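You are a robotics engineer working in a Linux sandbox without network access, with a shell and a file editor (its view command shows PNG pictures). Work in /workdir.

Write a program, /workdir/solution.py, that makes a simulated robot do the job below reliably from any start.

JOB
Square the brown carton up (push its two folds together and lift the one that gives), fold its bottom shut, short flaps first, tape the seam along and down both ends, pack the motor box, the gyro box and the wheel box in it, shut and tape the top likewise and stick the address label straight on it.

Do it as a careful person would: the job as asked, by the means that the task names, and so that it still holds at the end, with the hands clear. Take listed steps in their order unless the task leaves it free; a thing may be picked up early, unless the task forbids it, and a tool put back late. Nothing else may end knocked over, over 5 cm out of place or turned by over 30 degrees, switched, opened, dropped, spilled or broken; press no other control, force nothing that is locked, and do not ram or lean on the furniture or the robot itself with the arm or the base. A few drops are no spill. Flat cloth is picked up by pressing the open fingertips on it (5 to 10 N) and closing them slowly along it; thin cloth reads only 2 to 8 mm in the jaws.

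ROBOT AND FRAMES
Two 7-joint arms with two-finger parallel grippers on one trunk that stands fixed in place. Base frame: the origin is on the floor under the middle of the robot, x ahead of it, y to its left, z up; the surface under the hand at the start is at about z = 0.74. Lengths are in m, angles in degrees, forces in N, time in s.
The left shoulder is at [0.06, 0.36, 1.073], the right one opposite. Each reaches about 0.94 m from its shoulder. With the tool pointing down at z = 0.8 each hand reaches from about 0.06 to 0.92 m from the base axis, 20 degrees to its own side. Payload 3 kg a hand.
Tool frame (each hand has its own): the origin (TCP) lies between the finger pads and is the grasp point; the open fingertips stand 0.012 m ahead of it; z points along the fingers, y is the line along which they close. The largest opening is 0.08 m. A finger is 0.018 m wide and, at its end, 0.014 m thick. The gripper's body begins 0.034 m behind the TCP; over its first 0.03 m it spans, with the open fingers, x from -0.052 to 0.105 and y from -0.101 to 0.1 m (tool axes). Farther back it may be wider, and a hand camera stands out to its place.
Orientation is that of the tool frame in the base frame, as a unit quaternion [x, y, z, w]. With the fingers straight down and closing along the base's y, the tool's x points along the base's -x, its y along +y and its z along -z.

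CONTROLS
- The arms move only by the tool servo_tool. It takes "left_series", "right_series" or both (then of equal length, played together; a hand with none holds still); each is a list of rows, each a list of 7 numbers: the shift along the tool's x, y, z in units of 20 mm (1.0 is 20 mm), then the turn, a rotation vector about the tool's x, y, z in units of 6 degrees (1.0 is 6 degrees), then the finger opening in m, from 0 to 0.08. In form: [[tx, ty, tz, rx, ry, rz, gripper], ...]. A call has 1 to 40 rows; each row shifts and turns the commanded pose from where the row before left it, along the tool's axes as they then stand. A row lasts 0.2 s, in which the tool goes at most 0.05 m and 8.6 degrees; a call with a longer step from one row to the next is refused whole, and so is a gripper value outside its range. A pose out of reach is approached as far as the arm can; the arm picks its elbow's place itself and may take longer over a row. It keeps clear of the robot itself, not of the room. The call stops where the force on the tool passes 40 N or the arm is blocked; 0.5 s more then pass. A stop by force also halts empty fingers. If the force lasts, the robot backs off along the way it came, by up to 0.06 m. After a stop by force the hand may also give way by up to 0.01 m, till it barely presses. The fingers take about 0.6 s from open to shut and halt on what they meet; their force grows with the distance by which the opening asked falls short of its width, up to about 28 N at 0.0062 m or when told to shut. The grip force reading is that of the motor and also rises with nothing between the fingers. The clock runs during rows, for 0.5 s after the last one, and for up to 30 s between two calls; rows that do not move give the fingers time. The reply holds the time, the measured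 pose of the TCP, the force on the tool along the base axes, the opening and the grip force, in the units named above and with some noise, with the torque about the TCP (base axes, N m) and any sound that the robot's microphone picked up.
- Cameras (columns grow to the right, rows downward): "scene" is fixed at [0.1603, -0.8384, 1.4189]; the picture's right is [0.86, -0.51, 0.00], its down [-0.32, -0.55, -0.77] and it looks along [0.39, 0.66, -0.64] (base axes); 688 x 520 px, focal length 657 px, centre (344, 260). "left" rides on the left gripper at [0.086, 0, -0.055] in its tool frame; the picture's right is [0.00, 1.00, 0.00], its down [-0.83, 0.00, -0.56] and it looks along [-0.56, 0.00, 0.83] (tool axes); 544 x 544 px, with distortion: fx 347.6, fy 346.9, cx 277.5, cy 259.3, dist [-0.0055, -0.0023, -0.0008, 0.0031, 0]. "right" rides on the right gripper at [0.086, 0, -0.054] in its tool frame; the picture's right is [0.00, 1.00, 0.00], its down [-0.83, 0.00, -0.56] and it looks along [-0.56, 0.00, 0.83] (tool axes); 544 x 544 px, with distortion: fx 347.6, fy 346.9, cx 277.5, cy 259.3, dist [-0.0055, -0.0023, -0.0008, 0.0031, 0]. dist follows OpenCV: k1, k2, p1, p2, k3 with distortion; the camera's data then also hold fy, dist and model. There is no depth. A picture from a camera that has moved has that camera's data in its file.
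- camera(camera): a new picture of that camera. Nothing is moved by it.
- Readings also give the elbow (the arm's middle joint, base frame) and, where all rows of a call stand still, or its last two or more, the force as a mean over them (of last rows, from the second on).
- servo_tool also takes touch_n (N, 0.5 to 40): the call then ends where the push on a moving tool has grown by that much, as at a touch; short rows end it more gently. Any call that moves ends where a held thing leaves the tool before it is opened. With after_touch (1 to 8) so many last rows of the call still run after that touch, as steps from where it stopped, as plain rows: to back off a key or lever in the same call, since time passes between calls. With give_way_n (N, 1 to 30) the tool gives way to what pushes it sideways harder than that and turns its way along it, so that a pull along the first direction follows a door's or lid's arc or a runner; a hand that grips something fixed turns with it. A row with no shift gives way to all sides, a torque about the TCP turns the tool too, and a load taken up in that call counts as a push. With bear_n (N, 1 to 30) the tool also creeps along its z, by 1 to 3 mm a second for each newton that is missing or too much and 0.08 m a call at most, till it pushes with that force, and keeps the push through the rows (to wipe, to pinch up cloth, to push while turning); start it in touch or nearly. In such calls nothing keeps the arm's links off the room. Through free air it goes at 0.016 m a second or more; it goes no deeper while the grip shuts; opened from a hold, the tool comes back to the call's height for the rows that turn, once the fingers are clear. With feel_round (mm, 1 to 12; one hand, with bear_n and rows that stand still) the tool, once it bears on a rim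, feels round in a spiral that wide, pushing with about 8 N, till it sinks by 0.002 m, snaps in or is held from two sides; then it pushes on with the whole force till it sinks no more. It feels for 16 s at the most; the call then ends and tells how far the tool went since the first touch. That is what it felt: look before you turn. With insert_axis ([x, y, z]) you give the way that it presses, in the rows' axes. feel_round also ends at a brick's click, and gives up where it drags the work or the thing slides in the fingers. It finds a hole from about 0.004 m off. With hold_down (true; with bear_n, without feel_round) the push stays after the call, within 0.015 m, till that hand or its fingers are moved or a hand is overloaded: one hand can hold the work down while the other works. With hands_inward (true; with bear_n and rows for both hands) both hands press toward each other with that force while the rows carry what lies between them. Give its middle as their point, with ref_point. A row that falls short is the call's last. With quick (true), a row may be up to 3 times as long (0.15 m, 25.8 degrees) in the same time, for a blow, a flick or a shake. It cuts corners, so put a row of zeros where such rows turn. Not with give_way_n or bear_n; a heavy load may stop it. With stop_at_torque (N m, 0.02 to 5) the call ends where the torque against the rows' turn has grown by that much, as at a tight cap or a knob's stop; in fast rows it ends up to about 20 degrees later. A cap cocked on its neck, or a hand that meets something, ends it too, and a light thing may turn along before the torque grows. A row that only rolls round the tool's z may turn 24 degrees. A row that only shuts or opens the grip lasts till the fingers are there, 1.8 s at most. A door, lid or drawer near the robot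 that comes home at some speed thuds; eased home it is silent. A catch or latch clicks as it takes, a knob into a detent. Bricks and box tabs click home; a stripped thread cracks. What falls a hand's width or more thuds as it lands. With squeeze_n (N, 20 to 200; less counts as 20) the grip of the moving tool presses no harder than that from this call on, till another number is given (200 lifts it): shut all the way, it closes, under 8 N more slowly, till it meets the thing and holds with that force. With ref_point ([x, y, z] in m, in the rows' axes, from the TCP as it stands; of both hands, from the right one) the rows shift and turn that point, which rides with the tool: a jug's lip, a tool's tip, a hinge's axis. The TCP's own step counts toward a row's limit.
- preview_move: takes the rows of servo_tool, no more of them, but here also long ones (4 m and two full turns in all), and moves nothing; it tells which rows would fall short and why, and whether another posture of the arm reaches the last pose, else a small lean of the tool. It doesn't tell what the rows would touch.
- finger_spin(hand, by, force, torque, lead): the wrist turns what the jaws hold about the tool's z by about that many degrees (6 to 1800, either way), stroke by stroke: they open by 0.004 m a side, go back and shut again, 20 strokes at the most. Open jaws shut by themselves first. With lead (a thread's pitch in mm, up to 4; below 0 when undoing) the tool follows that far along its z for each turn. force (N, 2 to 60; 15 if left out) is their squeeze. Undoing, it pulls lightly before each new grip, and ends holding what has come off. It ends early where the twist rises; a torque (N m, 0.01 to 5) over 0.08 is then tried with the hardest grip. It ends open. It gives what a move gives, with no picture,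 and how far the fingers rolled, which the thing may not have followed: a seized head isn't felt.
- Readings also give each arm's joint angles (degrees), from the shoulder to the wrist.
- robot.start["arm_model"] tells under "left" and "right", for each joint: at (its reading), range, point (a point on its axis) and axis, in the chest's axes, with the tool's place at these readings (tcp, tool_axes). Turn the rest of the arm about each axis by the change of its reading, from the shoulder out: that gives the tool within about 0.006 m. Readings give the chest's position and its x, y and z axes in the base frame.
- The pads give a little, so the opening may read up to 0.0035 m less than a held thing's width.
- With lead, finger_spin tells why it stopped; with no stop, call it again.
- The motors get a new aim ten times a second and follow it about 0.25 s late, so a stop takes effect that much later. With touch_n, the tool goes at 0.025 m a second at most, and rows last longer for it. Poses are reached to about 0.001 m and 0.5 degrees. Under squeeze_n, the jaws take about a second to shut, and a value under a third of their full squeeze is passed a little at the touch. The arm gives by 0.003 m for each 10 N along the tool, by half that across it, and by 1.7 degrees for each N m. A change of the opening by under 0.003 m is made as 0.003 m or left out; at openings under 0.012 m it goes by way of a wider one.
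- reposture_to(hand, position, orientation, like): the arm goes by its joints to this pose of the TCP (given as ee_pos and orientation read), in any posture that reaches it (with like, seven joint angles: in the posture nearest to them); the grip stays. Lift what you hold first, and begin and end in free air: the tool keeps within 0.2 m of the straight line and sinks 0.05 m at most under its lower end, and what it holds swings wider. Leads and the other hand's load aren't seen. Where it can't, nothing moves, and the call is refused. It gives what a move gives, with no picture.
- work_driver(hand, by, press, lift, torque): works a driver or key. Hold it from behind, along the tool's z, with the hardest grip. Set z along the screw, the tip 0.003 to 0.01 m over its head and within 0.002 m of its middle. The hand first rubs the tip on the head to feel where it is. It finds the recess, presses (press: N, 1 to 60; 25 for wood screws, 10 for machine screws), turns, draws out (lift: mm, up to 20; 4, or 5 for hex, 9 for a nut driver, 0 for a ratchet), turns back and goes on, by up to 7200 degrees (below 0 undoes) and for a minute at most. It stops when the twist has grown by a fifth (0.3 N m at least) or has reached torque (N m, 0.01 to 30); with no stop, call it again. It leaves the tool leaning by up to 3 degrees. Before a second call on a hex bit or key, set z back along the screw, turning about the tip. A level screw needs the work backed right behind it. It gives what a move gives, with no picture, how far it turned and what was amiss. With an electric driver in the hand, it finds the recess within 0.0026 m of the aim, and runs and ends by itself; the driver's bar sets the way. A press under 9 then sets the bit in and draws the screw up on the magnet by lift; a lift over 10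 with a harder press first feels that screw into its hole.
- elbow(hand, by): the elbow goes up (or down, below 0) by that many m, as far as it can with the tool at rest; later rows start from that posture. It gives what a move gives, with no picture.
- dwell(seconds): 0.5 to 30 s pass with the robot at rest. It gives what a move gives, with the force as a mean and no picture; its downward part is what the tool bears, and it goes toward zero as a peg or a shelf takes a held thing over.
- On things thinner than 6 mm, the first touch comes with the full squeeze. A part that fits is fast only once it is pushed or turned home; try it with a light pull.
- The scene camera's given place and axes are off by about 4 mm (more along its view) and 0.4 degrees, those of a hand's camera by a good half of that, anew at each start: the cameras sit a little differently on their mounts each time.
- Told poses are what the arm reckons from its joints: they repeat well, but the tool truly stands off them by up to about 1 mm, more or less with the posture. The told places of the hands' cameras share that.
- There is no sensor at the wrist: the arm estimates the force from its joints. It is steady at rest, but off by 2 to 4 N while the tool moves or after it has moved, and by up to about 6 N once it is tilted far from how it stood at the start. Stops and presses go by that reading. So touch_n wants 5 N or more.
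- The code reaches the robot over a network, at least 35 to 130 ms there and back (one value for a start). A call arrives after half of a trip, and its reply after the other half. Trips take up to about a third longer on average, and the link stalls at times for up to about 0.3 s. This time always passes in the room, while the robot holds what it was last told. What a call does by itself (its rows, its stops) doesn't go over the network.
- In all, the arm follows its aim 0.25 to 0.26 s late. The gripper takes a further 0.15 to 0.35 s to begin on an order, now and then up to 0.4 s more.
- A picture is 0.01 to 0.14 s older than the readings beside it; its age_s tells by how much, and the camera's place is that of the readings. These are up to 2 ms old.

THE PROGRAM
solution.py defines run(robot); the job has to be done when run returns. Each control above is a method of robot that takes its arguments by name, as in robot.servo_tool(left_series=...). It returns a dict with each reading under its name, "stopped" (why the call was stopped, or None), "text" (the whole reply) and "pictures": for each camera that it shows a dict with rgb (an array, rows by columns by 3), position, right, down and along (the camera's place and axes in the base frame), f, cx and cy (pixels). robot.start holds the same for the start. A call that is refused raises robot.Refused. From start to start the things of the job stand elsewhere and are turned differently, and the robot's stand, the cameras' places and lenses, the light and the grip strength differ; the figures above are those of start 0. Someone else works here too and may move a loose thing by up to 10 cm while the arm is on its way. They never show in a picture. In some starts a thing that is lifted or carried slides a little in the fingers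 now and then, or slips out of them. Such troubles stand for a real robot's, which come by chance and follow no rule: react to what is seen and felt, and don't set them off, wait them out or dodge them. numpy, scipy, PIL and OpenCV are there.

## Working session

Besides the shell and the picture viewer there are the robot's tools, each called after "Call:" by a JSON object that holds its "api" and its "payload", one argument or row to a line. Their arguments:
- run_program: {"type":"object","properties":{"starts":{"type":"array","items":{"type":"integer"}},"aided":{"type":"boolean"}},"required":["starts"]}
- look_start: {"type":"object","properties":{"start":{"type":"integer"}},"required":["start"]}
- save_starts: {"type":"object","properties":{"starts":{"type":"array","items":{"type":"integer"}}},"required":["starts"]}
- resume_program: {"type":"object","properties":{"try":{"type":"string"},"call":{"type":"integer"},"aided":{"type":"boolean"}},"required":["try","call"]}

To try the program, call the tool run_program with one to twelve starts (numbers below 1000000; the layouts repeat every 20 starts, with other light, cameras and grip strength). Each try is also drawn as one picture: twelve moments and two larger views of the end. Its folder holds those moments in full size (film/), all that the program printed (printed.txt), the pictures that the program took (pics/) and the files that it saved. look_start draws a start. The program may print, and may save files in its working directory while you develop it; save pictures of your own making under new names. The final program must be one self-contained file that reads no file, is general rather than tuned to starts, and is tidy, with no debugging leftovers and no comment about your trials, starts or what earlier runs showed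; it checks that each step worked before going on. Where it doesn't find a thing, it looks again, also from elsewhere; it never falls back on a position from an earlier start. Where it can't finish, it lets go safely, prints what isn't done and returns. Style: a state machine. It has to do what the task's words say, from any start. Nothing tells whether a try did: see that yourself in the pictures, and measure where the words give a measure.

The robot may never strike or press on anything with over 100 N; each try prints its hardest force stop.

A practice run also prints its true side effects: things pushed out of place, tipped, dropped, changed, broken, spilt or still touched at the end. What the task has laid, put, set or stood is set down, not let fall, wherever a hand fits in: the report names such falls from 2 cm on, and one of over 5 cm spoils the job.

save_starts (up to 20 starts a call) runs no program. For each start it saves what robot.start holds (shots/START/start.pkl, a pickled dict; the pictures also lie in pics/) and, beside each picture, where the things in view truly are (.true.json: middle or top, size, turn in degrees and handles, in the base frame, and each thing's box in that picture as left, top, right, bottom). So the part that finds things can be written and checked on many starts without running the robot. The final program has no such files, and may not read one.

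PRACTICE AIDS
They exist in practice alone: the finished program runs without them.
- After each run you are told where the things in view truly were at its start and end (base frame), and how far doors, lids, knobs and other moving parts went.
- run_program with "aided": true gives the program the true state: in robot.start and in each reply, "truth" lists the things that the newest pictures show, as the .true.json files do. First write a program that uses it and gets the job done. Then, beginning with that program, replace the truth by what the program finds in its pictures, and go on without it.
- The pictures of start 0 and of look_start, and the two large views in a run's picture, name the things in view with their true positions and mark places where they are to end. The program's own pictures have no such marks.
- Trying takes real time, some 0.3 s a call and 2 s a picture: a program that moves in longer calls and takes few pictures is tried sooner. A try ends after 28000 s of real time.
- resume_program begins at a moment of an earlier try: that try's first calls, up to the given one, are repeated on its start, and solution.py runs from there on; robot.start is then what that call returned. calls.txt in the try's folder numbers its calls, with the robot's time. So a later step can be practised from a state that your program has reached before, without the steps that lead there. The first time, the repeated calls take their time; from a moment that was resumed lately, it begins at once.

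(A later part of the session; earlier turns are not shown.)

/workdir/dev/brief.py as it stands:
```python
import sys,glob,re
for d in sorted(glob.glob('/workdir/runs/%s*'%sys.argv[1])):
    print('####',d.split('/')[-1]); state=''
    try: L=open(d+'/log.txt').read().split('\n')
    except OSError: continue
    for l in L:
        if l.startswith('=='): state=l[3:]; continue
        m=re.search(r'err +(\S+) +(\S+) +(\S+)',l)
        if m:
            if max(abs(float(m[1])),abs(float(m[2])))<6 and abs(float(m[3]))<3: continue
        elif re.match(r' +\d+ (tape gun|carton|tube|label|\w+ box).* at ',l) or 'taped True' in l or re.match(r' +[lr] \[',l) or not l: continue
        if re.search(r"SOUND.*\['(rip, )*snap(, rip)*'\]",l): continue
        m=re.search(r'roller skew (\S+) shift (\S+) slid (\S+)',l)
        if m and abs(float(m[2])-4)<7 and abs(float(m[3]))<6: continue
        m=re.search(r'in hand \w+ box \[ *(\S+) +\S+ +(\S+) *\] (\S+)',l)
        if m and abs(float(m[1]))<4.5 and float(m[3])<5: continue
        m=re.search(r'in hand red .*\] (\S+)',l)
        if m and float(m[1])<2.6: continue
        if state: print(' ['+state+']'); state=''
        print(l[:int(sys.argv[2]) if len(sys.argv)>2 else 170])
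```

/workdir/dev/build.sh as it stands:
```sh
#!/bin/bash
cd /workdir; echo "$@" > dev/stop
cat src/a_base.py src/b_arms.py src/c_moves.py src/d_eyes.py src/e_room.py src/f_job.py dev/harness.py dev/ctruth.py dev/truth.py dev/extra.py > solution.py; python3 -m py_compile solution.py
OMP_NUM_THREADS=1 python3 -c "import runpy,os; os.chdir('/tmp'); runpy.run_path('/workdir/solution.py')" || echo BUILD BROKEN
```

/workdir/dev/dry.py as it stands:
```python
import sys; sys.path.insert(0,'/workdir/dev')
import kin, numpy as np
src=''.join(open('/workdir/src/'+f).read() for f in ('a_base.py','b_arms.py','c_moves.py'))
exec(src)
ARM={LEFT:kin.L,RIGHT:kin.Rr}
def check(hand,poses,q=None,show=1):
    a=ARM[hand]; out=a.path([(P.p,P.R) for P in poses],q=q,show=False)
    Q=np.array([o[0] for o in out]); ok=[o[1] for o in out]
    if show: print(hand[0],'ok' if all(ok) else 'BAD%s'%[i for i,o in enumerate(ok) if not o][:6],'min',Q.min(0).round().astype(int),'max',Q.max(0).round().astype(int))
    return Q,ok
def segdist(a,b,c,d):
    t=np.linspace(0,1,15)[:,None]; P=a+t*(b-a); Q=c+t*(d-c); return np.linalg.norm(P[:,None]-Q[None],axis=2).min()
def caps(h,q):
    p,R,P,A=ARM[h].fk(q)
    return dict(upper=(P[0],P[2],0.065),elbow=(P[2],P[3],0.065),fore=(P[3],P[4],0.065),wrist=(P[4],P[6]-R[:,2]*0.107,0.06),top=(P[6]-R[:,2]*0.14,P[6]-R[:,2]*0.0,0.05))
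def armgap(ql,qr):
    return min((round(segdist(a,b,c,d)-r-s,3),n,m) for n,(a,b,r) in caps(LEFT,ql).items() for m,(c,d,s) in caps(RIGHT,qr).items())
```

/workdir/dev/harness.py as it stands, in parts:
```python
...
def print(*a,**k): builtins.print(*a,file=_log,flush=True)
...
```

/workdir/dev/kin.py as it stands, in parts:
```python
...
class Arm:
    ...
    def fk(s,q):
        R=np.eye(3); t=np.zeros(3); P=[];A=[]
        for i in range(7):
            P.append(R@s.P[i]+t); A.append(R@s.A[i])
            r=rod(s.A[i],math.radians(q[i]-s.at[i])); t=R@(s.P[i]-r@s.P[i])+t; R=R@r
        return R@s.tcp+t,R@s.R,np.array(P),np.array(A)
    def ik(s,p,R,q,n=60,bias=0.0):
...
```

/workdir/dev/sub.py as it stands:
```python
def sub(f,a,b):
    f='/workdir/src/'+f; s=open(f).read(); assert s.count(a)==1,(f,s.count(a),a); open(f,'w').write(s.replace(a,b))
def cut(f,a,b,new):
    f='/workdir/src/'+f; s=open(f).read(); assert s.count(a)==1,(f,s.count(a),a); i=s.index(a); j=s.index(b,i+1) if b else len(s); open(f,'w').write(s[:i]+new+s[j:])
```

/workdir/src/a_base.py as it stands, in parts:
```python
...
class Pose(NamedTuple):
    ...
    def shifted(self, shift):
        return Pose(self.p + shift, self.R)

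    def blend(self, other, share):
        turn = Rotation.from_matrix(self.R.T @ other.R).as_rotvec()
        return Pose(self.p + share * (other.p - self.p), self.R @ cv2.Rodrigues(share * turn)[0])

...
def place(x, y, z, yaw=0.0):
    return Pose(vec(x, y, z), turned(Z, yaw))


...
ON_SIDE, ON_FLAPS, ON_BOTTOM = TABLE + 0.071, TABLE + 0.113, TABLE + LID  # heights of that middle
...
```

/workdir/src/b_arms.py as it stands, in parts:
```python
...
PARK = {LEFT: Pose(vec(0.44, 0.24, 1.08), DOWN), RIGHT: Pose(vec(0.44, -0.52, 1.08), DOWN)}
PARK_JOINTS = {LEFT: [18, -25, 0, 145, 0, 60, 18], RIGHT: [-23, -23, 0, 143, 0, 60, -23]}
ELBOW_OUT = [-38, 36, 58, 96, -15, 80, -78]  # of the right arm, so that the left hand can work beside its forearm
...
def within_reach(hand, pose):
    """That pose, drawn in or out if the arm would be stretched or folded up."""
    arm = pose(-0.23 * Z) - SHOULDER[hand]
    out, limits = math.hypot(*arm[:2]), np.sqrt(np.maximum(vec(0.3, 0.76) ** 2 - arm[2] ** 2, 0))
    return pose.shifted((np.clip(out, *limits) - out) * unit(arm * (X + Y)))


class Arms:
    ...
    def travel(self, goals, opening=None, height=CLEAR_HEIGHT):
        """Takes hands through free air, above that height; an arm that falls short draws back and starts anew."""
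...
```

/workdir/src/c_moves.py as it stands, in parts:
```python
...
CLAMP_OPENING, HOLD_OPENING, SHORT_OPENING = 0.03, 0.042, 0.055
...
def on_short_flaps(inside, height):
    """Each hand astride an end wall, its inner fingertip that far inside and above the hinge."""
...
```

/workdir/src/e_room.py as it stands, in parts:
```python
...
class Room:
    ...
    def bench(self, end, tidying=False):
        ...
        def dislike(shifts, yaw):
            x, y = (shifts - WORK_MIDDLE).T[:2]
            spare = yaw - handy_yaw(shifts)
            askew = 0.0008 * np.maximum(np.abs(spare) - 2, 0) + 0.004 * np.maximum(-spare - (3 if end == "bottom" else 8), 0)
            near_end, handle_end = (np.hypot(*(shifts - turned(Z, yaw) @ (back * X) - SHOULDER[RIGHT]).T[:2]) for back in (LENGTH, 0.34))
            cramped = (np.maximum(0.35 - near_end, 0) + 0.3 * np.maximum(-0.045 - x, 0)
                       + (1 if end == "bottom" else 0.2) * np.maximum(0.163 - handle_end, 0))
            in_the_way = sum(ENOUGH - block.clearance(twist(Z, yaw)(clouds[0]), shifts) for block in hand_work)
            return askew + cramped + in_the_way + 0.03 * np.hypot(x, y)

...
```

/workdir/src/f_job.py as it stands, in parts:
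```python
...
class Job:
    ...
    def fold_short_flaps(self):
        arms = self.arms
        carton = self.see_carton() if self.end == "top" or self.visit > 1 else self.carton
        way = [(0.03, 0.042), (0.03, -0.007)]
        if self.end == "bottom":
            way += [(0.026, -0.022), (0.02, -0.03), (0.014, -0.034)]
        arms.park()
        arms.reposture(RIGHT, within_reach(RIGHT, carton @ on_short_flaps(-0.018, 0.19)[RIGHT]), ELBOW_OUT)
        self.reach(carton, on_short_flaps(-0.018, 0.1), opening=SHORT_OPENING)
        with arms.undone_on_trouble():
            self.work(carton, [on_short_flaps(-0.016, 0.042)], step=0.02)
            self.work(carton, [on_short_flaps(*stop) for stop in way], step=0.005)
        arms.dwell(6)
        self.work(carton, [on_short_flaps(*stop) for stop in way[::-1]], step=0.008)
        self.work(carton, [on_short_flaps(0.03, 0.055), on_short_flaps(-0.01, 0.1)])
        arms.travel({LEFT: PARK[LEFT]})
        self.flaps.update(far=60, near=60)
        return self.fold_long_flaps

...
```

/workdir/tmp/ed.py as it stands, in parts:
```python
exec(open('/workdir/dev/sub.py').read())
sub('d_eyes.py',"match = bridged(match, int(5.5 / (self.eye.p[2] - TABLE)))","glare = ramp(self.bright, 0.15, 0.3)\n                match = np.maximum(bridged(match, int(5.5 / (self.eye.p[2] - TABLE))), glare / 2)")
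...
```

```bash
cd /workdir; cat dev/kin.py | head -60; cat > tmp/k42.py <<'EOF'
exec(open('/workdir/dev/dry.py').read())
def gap(x,y,yaw,z,like,show=False):
    C=place(x,y,z,yaw); out=[]
    P=within_reach(RIGHT,C@on_short_flaps(-0.018,0.19)[RIGHT])
    qr=check(RIGHT,[P]*3,q=np.array(like,float),show=0)[0][-1]
    beats=[on_short_flaps(-0.018,0.1),on_short_flaps(-0.016,0.042),on_short_flaps(0.03,0.042),on_short_flaps(0.03,-0.007)]
    hi=lambda p:p.shifted(Z*max(0,1.04-p.p[2]))
    QR,okr=check(RIGHT,[hi(C@beats[0][RIGHT])]+[C@b[RIGHT] for b in beats],q=qr,show=0)
    L0=hi(C@beats[0][LEFT])
    QL,okl=check(LEFT,[PARK[LEFT].blend(L0,t) for t in np.linspace(0,1,10)]+[C@b[LEFT] for b in beats],q=np.array(PARK_JOINTS[LEFT],float),show=0)
    g=[armgap(a,b) for a,b in zip(QL[9:],QR)]
    if show: print(x,y,yaw,[a[0] for a in g],min(g)[1:],QR[0].round(),QL[9].round(),all(okr),all(okl),ARM[RIGHT].fk(QR[0])[2][3].round(2))
    return min(g)[0],all(okr) and all(okl)
if __name__=='__main__':
  for like in (ELBOW_OUT,[-45,55,75,96,-40,80,-78],[-45,75,85,96,-60,80,-78]):
    print(like)
    for c in ((0.555,-0.258,21),(0.562,-0.267,18),(0.49,-0.24,15),(0.52,-0.17,16),(0.5,-0.27,27)): gap(*c,ON_FLAPS,like,True)
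EOF
python3 tmp/k42.py
```

```text
import pickle,numpy as np,math
from scipy.spatial.transform import Rotation as Rot
np.set_printoptions(suppress=True,precision=3,linewidth=200)
_M=pickle.load(open('/workdir/shots/0/start.pkl','rb'))['arm_model']
CH=np.array([0,0,1.073])
def V(*a): return np.array(a,float)
def unit(v): v=np.asarray(v,float); return v/np.linalg.norm(v)
def rod(a,t):
    K=np.array([[0,-a[2],a[1]],[a[2],0,-a[0]],[-a[1],a[0],0]]); return np.eye(3)+math.sin(t)*K+(1-math.cos(t))*K@K
def rot(a,d): return rod(unit(a),math.radians(d))
def frame(z, x=None, y=None):
    z=unit(z)
    if x is not None:
        x=np.asarray(x,float); x=unit(x-z*(x@z)); y=np.cross(z,x)
    else:
        y=np.asarray(y,float); y=unit(y-z*(y@z)); x=np.cross(y,z)
    return np.column_stack([x,y,z])
X,Y,Z=np.eye(3); DOWN=frame(-Z,x=-X)
class Arm:
    def __init__(s,h):
        m=_M[h]; s.at=np.array(m['at']); s.lim=np.array(m['range']); s.P=np.array(m['point'])+CH; s.A=np.array([unit(a) for a in m['axis']])
        s.tcp=np.array(m['tcp'])+CH; s.R=Rot.from_matrix(np.array(m['tool_axes']).T).as_matrix(); s.h=h
        s.home=V(10,0,0,130,0,55,10)
    def fk(s,q):
        R=np.eye(3); t=np.zeros(3); P=[];A=[]
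        for i in range(7):
            P.append(R@s.P[i]+t); A.append(R@s.A[i])
            r=rod(s.A[i],math.radians(q[i]-s.at[i])); t=R@(s.P[i]-r@s.P[i])+t; R=R@r
        return R@s.tcp+t,R@s.R,np.array(P),np.array(A)
    def ik(s,p,R,q,n=60,bias=0.0):
        q=np.array(q,float)
        for it in range(n):
            pp,RR,P,A=s.fk(q); e=np.r_[p-pp,0.2*Rot.from_matrix(R@RR.T).as_rotvec()]
            if np.linalg.norm(e)<2e-4 and (bias==0 or it>25): return q,True
            J=np.vstack([np.cross(A,pp-P).T,0.2*A.T]); Ji=J.T@np.linalg.inv(J@J.T+1e-4*np.eye(6))
            dq=np.degrees(Ji@e)
            if bias:
                mid=s.lim.mean(1); half=(s.lim[:,1]-s.lim[:,0])/2; u=(q-mid)/half
                dq+=(np.eye(7)-Ji@J)@(-bias*(u**5*60+ (q-s.home)/half*np.array([1,.3,2,.3,.3,.3,0])*3)) *(it<22)
            dq*=min(1,15/max(1e-9,abs(dq).max())); q=np.clip(q+dq,s.lim[:,0]+1,s.lim[:,1]-1)
        return q,np.linalg.norm(e)<1e-3
    def margin(s,q): return np.minimum(q-s.lim[:,0],s.lim[:,1]-q).min()
    def path(s,poses,q=None,bias=1.0,show=True):
        q=s.home if q is None else q; out=[]; p0,R0=s.fk(q)[:2]
        for p,R in poses:
            w=Rot.from_matrix(R0.T@R).as_rotvec(); n=int(max(np.linalg.norm(p-p0)/0.04,np.degrees(np.linalg.norm(w))/10))+1; good=True
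            for k in range(1,n+1):
                q,ok=s.ik(p0+(p-p0)*k/n,R0@Rot.from_rotvec(w*k/n).as_matrix(),q,bias=bias); good&=ok
            p0,R0=p,R; out.append((q,ok))
            if show:
                P=s.fk(q)[2]; print(s.h[0],'ok ' if good else ('end' if ok else 'BAD'),np.round(q).astype(int),'m%3d'%s.margin(q),'elb',P[3].round(2),'wr',P[4].round(2))
        return out
    def capsules(s,q):
        p,R,P,A=s.fk(q)
        return [(P[0],P[2],0.065),(P[2],P[3],0.065),(P[3],P[4],0.065),(P[4],P[6]-R[:,2]*0.107,0.06),(P[6]-R[:,2]*0.14,P[6]-R[:,2]*0.03,0.05)]
L=Arm('left'); Rr=Arm('right')
[-38, 36, 58, 96, -15, 80, -78]
0.555 -0.258 21 [np.float64(-0.047), np.float64(-0.027), np.float64(0.006), np.float64(0.011), np.float64(0.029)] ('top', 'fore') [   7.   34.    3.   73.   12.   94. -100.] [ 52.  30.  15.  87. -32.  47.  10.] True True [ 0.3  -0.33  1.29]
0.562 -0.267 18 [np.float64(-0.043), np.float64(-0.023), np.float64(0.007), np.float64(0.013), np.float64(0.03)] ('wrist', 'fore') [  5.  35.   3.  71.  13.  95. -99.] [ 51.  31.  15.  87. -31.  46.   7.] True True [ 0.31 -0.33  1.29]
0.49 -0.24 15 [np.float64(0.015), np.float64(0.035), np.float64(0.063), np.float64(0.049), np.float64(0.065)] ('top', 'fore') [  8.  20.   2.  94.  16.  85. -96.] [ 51.  20.  18. 104. -32.  41.  11.] True True [ 0.24 -0.33  1.34]
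0.52 -0.17 16 [np.float64(0.027), np.float64(0.042), np.float64(0.065), np.float64(0.054), np.float64(0.067)] ('wrist', 'fore') [ 12.  29.   4.  81.  16.  88. -90.] [ 45.  11.  18. 116. -29.  35.   6.] True True [ 0.28 -0.31  1.31]
0.5 -0.27 27 [np.float64(-0.039), np.float64(-0.008), np.float64(0.032), np.float64(0.019), np.float64(0.041)] ('top', 'fore') [   8.   22.    3.   91.   11.   89. -105.] [ 58.  32.  15.  83. -34.  53.  21.] True True [ 0.25 -0.33  1.33]
[-45, 55, 75, 96, -40, 80, -78]
0.555 -0.258 21 [np.float64(-0.047), np.float64(-0.027), np.float64(0.006), np.float64(0.011), np.float64(0.029)] ('top', 'fore') [   7.   34.    3.   73.   13.   94. -100.] [ 52.  30.  15.  87. -32.  47.  10.] True True [ 0.3  -0.33  1.29]
0.562 -0.267 18 [np.float64(-0.043), np.float64(-0.023), np.float64(0.007), np.float64(0.013), np.float64(0.03)] ('wrist', 'fore') [  5.  35.   3.  71.  13.  95. -99.] [ 51.  31.  15.  87. -31.  46.   7.] True True [ 0.31 -0.33  1.29]
0.49 -0.24 15 [np.float64(0.015), np.float64(0.035), np.float64(0.063), np.float64(0.049), np.float64(0.065)] ('top', 'fore') [  8.  20.   2.  94.  16.  85. -96.] [ 51.  20.  18. 104. -32.  41.  11.] True True [ 0.24 -0.33  1.34]
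0.52 -0.17 16 [np.float64(0.027), np.float64(0.042), np.float64(0.065), np.float64(0.054), np.float64(0.067)] ('wrist', 'fore') [ 12.  29.   4.  81.  16.  88. -90.] [ 45.  11.  18. 116. -29.  35.   6.] True True [ 0.28 -0.31  1.31]
0.5 -0.27 27 [np.float64(-0.039), np.float64(-0.008), np.float64(0.032), np.float64(0.019), np.float64(0.041)] ('top', 'fore') [   8.   22.    3.   91.   11.   89. -105.] [ 58.  32.  15.  83. -34.  53.  21.] True True [ 0.25 -0.33  1.33]
[-45, 75, 85, 96, -60, 80, -78]
0.555 -0.258 21 [np.float64(-0.047), np.float64(-0.027), np.float64(0.006), np.float64(0.011), np.float64(0.029)] ('top', 'fore') [   7.   34.    3.   73.   13.   94. -100.] [ 52.  30.  15.  87. -32.  47.  10.] True True [ 0.3  -0.33  1.29]
0.562 -0.267 18 [np.float64(-0.043), np.float64(-0.023), np.float64(0.007), np.float64(0.013), np.float64(0.03)] ('wrist', 'fore') [  6.  35.   2.  71.  13.  95. -99.] [ 51.  31.  15.  87. -31.  46.   7.] True True [ 0.31 -0.33  1.29]
0.49 -0.24 15 [np.float64(0.014), np.float64(0.035), np.float64(0.063), np.float64(0.049), np.float64(0.065)] ('top', 'fore') [  8.  20.   2.  94.  16.  85. -96.] [ 51.  20.  18. 104. -32.  41.  11.] True True [ 0.24 -0.33  1.34]
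0.52 -0.17 16 [np.float64(0.027), np.float64(0.042), np.float64(0.065), np.float64(0.054), np.float64(0.067)] ('wrist', 'fore') [ 12.  29.   4.  81.  16.  88. -90.] [ 45.  11.  18. 116. -29.  35.   6.] True True [ 0.28 -0.31  1.31]
0.5 -0.27 27 [np.float64(-0.039), np.float64(-0.008), np.float64(0.032), np.float64(0.019), np.float64(0.041)] ('top', 'fore') [   8.   22.    3.   91.   11.   89. -105.] [ 58.  32.  15.  83. -34.  53.  21.] True True [ 0.25 -0.33  1.33]
```

```bash
cd /workdir; cat > tmp/k42.py <<'EOF'
exec(open('/workdir/dev/dry.py').read())
def path(h,poses,q): 
    o=ARM[h].path([(P.p,P.R) for P in poses],q=np.array(q,float),bias=0,show=False); return [a[0] for a in o],all(a[1] for a in o)
def gap(x,y,yaw,z,like,show=False):
    C=place(x,y,z,yaw)
    P=within_reach(RIGHT,C@on_short_flaps(-0.018,0.19)[RIGHT])
    qr=ARM[RIGHT].ik(P.p,P.R,like)[0]
    beats=[on_short_flaps(-0.018,0.1),on_short_flaps(-0.016,0.042),on_short_flaps(0.03,0.042),on_short_flaps(0.03,-0.007)]
    hi=lambda p:p.shifted(Z*max(0,1.04-p.p[2]))
    QR,okr=path(RIGHT,[hi(C@beats[0][RIGHT])]+[C@b[RIGHT] for b in beats],qr)
    L0=hi(C@beats[0][LEFT])
    QL,okl=check(LEFT,[PARK[LEFT].blend(L0,t) for t in np.linspace(0,1,10)]+[C@b[LEFT] for b in beats],q=np.array(PARK_JOINTS[LEFT],float),show=0)
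    g=[armgap(a,b) for a,b in zip(QL[9:],QR)]; g2=armgap(QL[10],qr)
    if show: print(x,y,yaw,z,[int(1e3*a[0]) for a in g],int(1e3*g2[0]),min(g)[1:],QR[0].round(),okr,all(okl),ARM[RIGHT].fk(QR[0])[2][3].round(2))
if __name__=='__main__':
  print(armgap([46,30,22,88,-37,48,14],[-21,41,45,74,-10,94,-88]),armgap([47,31,21,87,-35,47,10],[-21,40,42,73,-8,94,-87]))
  for like in (ELBOW_OUT,[-45,55,75,96,-40,80,-78]):
    print(like)
    for c in ((0.555,-0.258,21),(0.562,-0.267,18),(0.49,-0.24,15),(0.52,-0.17,16),(0.5,-0.27,27),(0.57,-0.3,27)):
        for z in (ON_FLAPS,ON_BOTTOM): gap(*c,z,like,True)
EOF
python3 tmp/k42.py
```

```text
(np.float64(0.0), 'wrist', 'fore') (np.float64(0.003), 'wrist', 'fore')
[-38, 36, 58, 96, -15, 80, -78]
0.555 -0.258 21 0.853 [14, 28, 50, 53, 65] 27 ('wrist', 'fore') [-27.  46.  56.  73. -18.  95. -83.] True True [ 0.32 -0.42  1.26]
0.555 -0.258 21 0.7865 [13, 52, 72, 69, 79] 65 ('wrist', 'fore') [-27.  46.  55.  73. -18.  95. -83.] True True [ 0.32 -0.42  1.26]
0.562 -0.267 18 0.853 [20, 33, 54, 57, 68] 34 ('wrist', 'fore') [-27.  47.  55.  71. -17.  95. -82.] True True [ 0.32 -0.42  1.25]
0.562 -0.267 18 0.7865 [20, 56, 75, 72, 82] 70 ('wrist', 'fore') [-27.  47.  54.  71. -17.  95. -82.] True True [ 0.32 -0.42  1.25]
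0.49 -0.24 15 0.853 [80, 95, 115, 91, 103] 102 ('wrist', 'fore') [-39.  34.  61.  95. -10.  84. -78.] True True [ 0.27 -0.44  1.31]
0.49 -0.24 15 0.7865 [80, 114, 122, 107, 116] 118 ('wrist', 'fore') [-39.  34.  61.  95. -10.  84. -78.] True True [ 0.27 -0.44  1.31]
0.52 -0.17 16 0.853 [98, 108, 123, 104, 112] 111 ('wrist', 'fore') [-26.  43.  58.  81. -14.  87. -72.] True True [ 0.31 -0.4   1.27]
0.52 -0.17 16 0.7865 [98, 125, 138, 115, 121] 138 ('wrist', 'fore') [-26.  43.  58.  81. -14.  87. -72.] True True [ 0.31 -0.4   1.27]
0.5 -0.27 27 0.853 [12, 32, 59, 50, 65] 38 ('wrist', 'fore') [-37.  37.  61.  91. -15.  90. -87.] True True [ 0.28 -0.43  1.3 ]
0.5 -0.27 27 0.7865 [12, 63, 76, 71, 83] 73 ('wrist', 'fore') [-37.  37.  61.  91. -15.  90. -87.] True True [ 0.28 -0.43  1.3 ]
0.57 -0.3 27 0.853 [-48, -30, 0, 16, 31] -22 ('wrist', 'fore') [-26.  49.  55.  68. -21. 100. -90.] True True [ 0.33 -0.42  1.25]
0.57 -0.3 27 0.7865 [-49, 2, 26, 36, 49] 14 ('wrist', 'fore') [-26.  48.  54.  68. -21. 100. -90.] True True [ 0.33 -0.42  1.25]
[-45, 55, 75, 96, -40, 80, -78]
0.555 -0.258 21 0.853 [38, 48, 63, 70, 78] 38 ('wrist', 'fore') [-33.  57.  72.  72. -31.  99. -75.] True True [ 0.34 -0.45  1.23]
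0.555 -0.258 21 0.7865 [38, 64, 79, 81, 87] 72 ('wrist', 'fore') [-33.  57.  72.  72. -31.  99. -75.] True True [ 0.34 -0.45  1.23]
0.562 -0.267 18 0.853 [44, 54, 69, 75, 83] 45 ('wrist', 'fore') [-34.  57.  71.  70. -31.  99. -74.] True True [ 0.34 -0.45  1.22]
0.562 -0.267 18 0.7865 [44, 69, 83, 85, 91] 76 ('top', 'fore') [-33.  57.  71.  70. -31.  99. -75.] True True [ 0.34 -0.45  1.22]
0.49 -0.24 15 0.853 [118, 127, 125, 118, 124] 127 ('wrist', 'fore') [-48.  51.  79.  93. -27.  89. -66.] True True [ 0.29 -0.49  1.26]
0.49 -0.24 15 0.7865 [119, 123, 126, 127, 132] 124 ('top', 'fore') [-48.  51.  80.  93. -28.  89. -66.] True True [ 0.29 -0.49  1.26]
0.52 -0.17 16 0.853 [121, 133, 143, 127, 131] 129 ('top', 'fore') [-32.  55.  74.  80. -29.  92. -64.] True True [ 0.33 -0.44  1.24]
0.52 -0.17 16 0.7865 [121, 145, 154, 133, 136] 152 ('top', 'fore') [-32.  55.  74.  80. -29.  92. -64.] True True [ 0.33 -0.44  1.24]
0.5 -0.27 27 0.853 [42, 54, 72, 68, 78] 54 ('wrist', 'fore') [-44.  52.  78.  89. -30.  95. -77.] True True [ 0.3  -0.48  1.25]
0.5 -0.27 27 0.7865 [42, 74, 81, 82, 90] 79 ('wrist', 'fore') [-44.  52.  79.  89. -30.  95. -76.] True True [ 0.3  -0.48  1.25]
0.57 -0.3 27 0.853 [-27, -16, 6, 27, 37] -16 ('wrist', 'fore') [-32.  58.  71.  67. -34. 104. -84.] True True [ 0.34 -0.44  1.22]
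0.57 -0.3 27 0.7865 [-28, 7, 27, 41, 50] 16 ('wrist', 'fore') [-31.  58.  70.  67. -34. 104. -84.] True True [ 0.34 -0.44  1.22]
```

```bash
cd /workdir; cat > /tmp/e1.py <<'EOF'
exec(open('/workdir/dev/sub.py').read())
sub('b_arms.py','[-38, 36, 58, 96, -15, 80, -78]','[-45, 55, 75, 96, -40, 80, -78]')
sub('f_job.py','on_short_flaps(-0.018, 0.1), opening=SHORT_OPENING)','on_short_flaps(-0.018, 0.1), opening=SHORT_OPENING, height=0)')
sub('f_job.py','''        arms.travel({LEFT: PARK[LEFT]})
        self.flaps.update(far''','''        arms.travel({LEFT: PARK[LEFT]}, height=0)
        self.flaps.update(far''')
sub('e_room.py','''            in_the_way = sum(''','''            arms_crossed = np.maximum(0.67 * x - 0.77 * y + 0.0036 * yaw - 0.175, 0)
            in_the_way = sum(''')
sub('e_room.py','askew + cramped + in_the_way','askew + cramped + arms_crossed + in_the_way')
EOF
python3 /tmp/e1.py; dev/build.sh; (OMP_NUM_THREADS=1 python3 tmp/plan.py 0 1 2 3 4 5 6 7 8 9 > tmp/p1.txt & OMP_NUM_THREADS=1 python3 tmp/plan.py 10 11 12 13 14 15 16 17 18 19 > tmp/p2.txt; wait); cat tmp/p1.txt tmp/p2.txt
```

```text
 0  b 0.55 -0.26 21( 6) d174 c20 t 0.49 -0.27 27(12) d142 c19 | grasp 19 19 20  [wh d73 t15 h10 o54 l18] 7s
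 1  b 0.54 -0.27 21( 6) d166 c20 t 0.50 -0.28 27(10) d156 c16 | grasp 19 20 19  [wh d0 t-30 h20 o54 l0] 6s
 2  b 0.52 -0.10 18(19) d207 c20 t 0.49 -0.21  9(17) d135 c10 | grasp 19 20 20  2s
 3  b 0.54 -0.23 21(10) d163 c20 t 0.52 -0.29 12( 7) d127 c10 | grasp 19 20 20  [wh d0 t30 h15 o54 l0] 6s
 4  b 0.55 -0.17 12(13) d198 c20 t 0.55 -0.17 12(13) d198 c20 | grasp 20 20 20  [wh d142 t15 h13 o54 l18] 7s
 5  b 0.50 -0.14 18(20) d164 c20 t 0.52 -0.14 18(17) d179 c20 | grasp 20 19 19  [wh d14 t-30 h18 o54 l0] 5s
 6  b 0.52 -0.17 15(16) d166 c20 t 0.52 -0.17 15(16) d166 c20 | grasp 19 13 19  [mo d100 t0 h20 o44 l0] [wh d0 t-30 h20 o54 l0] 8s
 7  b 0.52 -0.15 18(17) d172 c20 t 0.52 -0.16 18(17) d166 c20 | grasp 20 20 5  2s
 8  b 0.53 -0.18 15(14) d169 c20 t 0.54 -0.23  9(10) d163 c20 | grasp 16 20 20  [mo d82 t-60 h20 o21 l0] 6s
 9  b 0.52 -0.05 21(20) d236 c20 t 0.49 -0.06 24(23) d201 c20 | grasp 19 19 19  [wh d61 t-30 h20 o17 l0] 5s
10  b 0.52 -0.17 15(16) d166 c20 t 0.48 -0.13 24(23) d143 c19 | grasp 14 19 20  [mo d42 t0 h14 o44 l0] [gy d30 t-15 h19 o34 l0] [mo d30 t0 h15 o44 l0] [gy d20 t-15 h15 o34 l0] 19s
11  b 0.54 -0.23  9(10) d163 c20 t 0.51 -0.21 12(15) d142 c20 | grasp 14 20 20  [mo d76 t-15 h8 o21 l18] 6s
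12  b 0.52 -0.17 15(16) d166 c20 t 0.51 -0.15 21(18) d159 c20 | grasp 19 20 20  [wh d22 t0 h15 o54 l0] [wh d14 t0 h17 o54 l0] [mo d158 t30 h14 o16 l0] [wh d14 t45 h20 o54 l0] [mo d30 t15 h19 o44 l0] 19s
13  b 0.52 -0.17 15(16) d166 c20 t 0.48 -0.17 21(21) d123 c20 | grasp 20 19 20  [mo d54 t30 h20 o44 l0] [wh d22 t0 h20 o54 l0] 9s
14  b 0.53 -0.14 18(16) d186 c20 t 0.49 -0.11 24(22) d164 c20 | grasp 19 19 19  [wh d40 t0 h20 o54 l0] 6s
15  b 0.52 -0.17 15(16) d166 c20 t 0.47 -0.15 21(23) d128 c19 | grasp 9 20 20  [wh d20 t45 h14 o54 l0] 6s
16  b 0.52 -0.14 18(17) d179 c20 t 0.51 -0.15 18(18) d164 c20 | grasp 20 20 15  [wh d80 t60 h10 o54 l18] [mo d40 t-60 h20 o44 l0] 9s
17  b 0.52 -0.15 18(17) d172 c20 t 0.53 -0.16 15(15) d181 c20 | grasp 20 20 16  [mo d160 t0 h20 o44 l0] [gy d41 t45 h19 o34 l0] 9s
18  b 0.52 -0.17 15(16) d166 c20 t 0.52 -0.22 15(13) d141 c20 | grasp 14 11 20  2s
19  b 0.50 -0.14 18(20) d164 c11 t 0.46 -0.16 24(23) d109 c12 | grasp 19 19 19  [mo d85 t-15 h20 o44 l0] [wh d0 t15 h20 o54 l0] 10s
```

```bash
cd /workdir; python3 dev/brief.py 088_start54 260 | grep -v "^ *[0-9]* t=" | grep -v "err " | head -40;  python3 dev/brief.py 088_start53 260 | grep -v "^ *[0-9]* t=" | grep -v "err "| head -20
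```

```text
#### 088_start54
 [make_room call 14 t=16]
   STOP 20 stopped in row 3 (left hand): the force on the tool passed its limit at 40 N (the readings are from after the stop); the commanded pose is now the measured one
make_room: a move was stopped in row 3 (left hand): the force on the tool passed its limit at 40 N
 [place_flat call 49 t=72]
 [place_flat call 60 t=86]
 [tape call 215 t=418]
   gun in hand [ 0. -0.  0.] [-0. -0. -3.]
 [put_gun_back call 244 t=478]
   gun in hand [1. 0. 1.] [ 1.  0. -3.]
 [pack call 319 t=640]
   332 fit_shape: the gyro box was not found q0.00
pack: the gyro box was not found
 [fold_short_flaps call 387 t=756]
   STOP 398 stopped in row 19 (right hand): the force on the tool passed its limit at 51 N (the readings are from after the stop); the commanded pose is now the measured one
   STOP 399 stopped in row 3 (right hand): the force on the tool passed its limit at 42 N (the readings are from after the stop); the commanded pose is now the measured one
fold_short_flaps: a move was stopped in row 3 (right hand): the force on the tool passed its limit at 42 N
 [put_gun_back call 487 t=984]
   gun in hand [0. 0. 2.] [-0. -0. -3.]
   in hand red [-0.1  0.3 -2.7] 3.0 q0.83 
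 [check_label call 543 t=1106]
end 553 1125.4 not done: []
#### 088_start53
 [make_room call 13 t=15]
make_room: the motor box has moved
 [place_flat call 57 t=106]
 [pack call 322 t=676]
   in hand wheel box [-4.5  0.   5.4] 4.6 q0.72 true [0.1 0.7 0.2] tilt 0
 [press_label call 474 t=1012]
   STOP 480 stopped in row 8 (right hand): the force on the tool passed its limit at 40 N (the readings are from after the stop); the commanded pose is now the measured one
press_label: a move was stopped in row 8 (right hand): the force on the tool passed its limit at 40 N
 [check_label call 493 t=1053]
end 503 1072.5 not done: []
```

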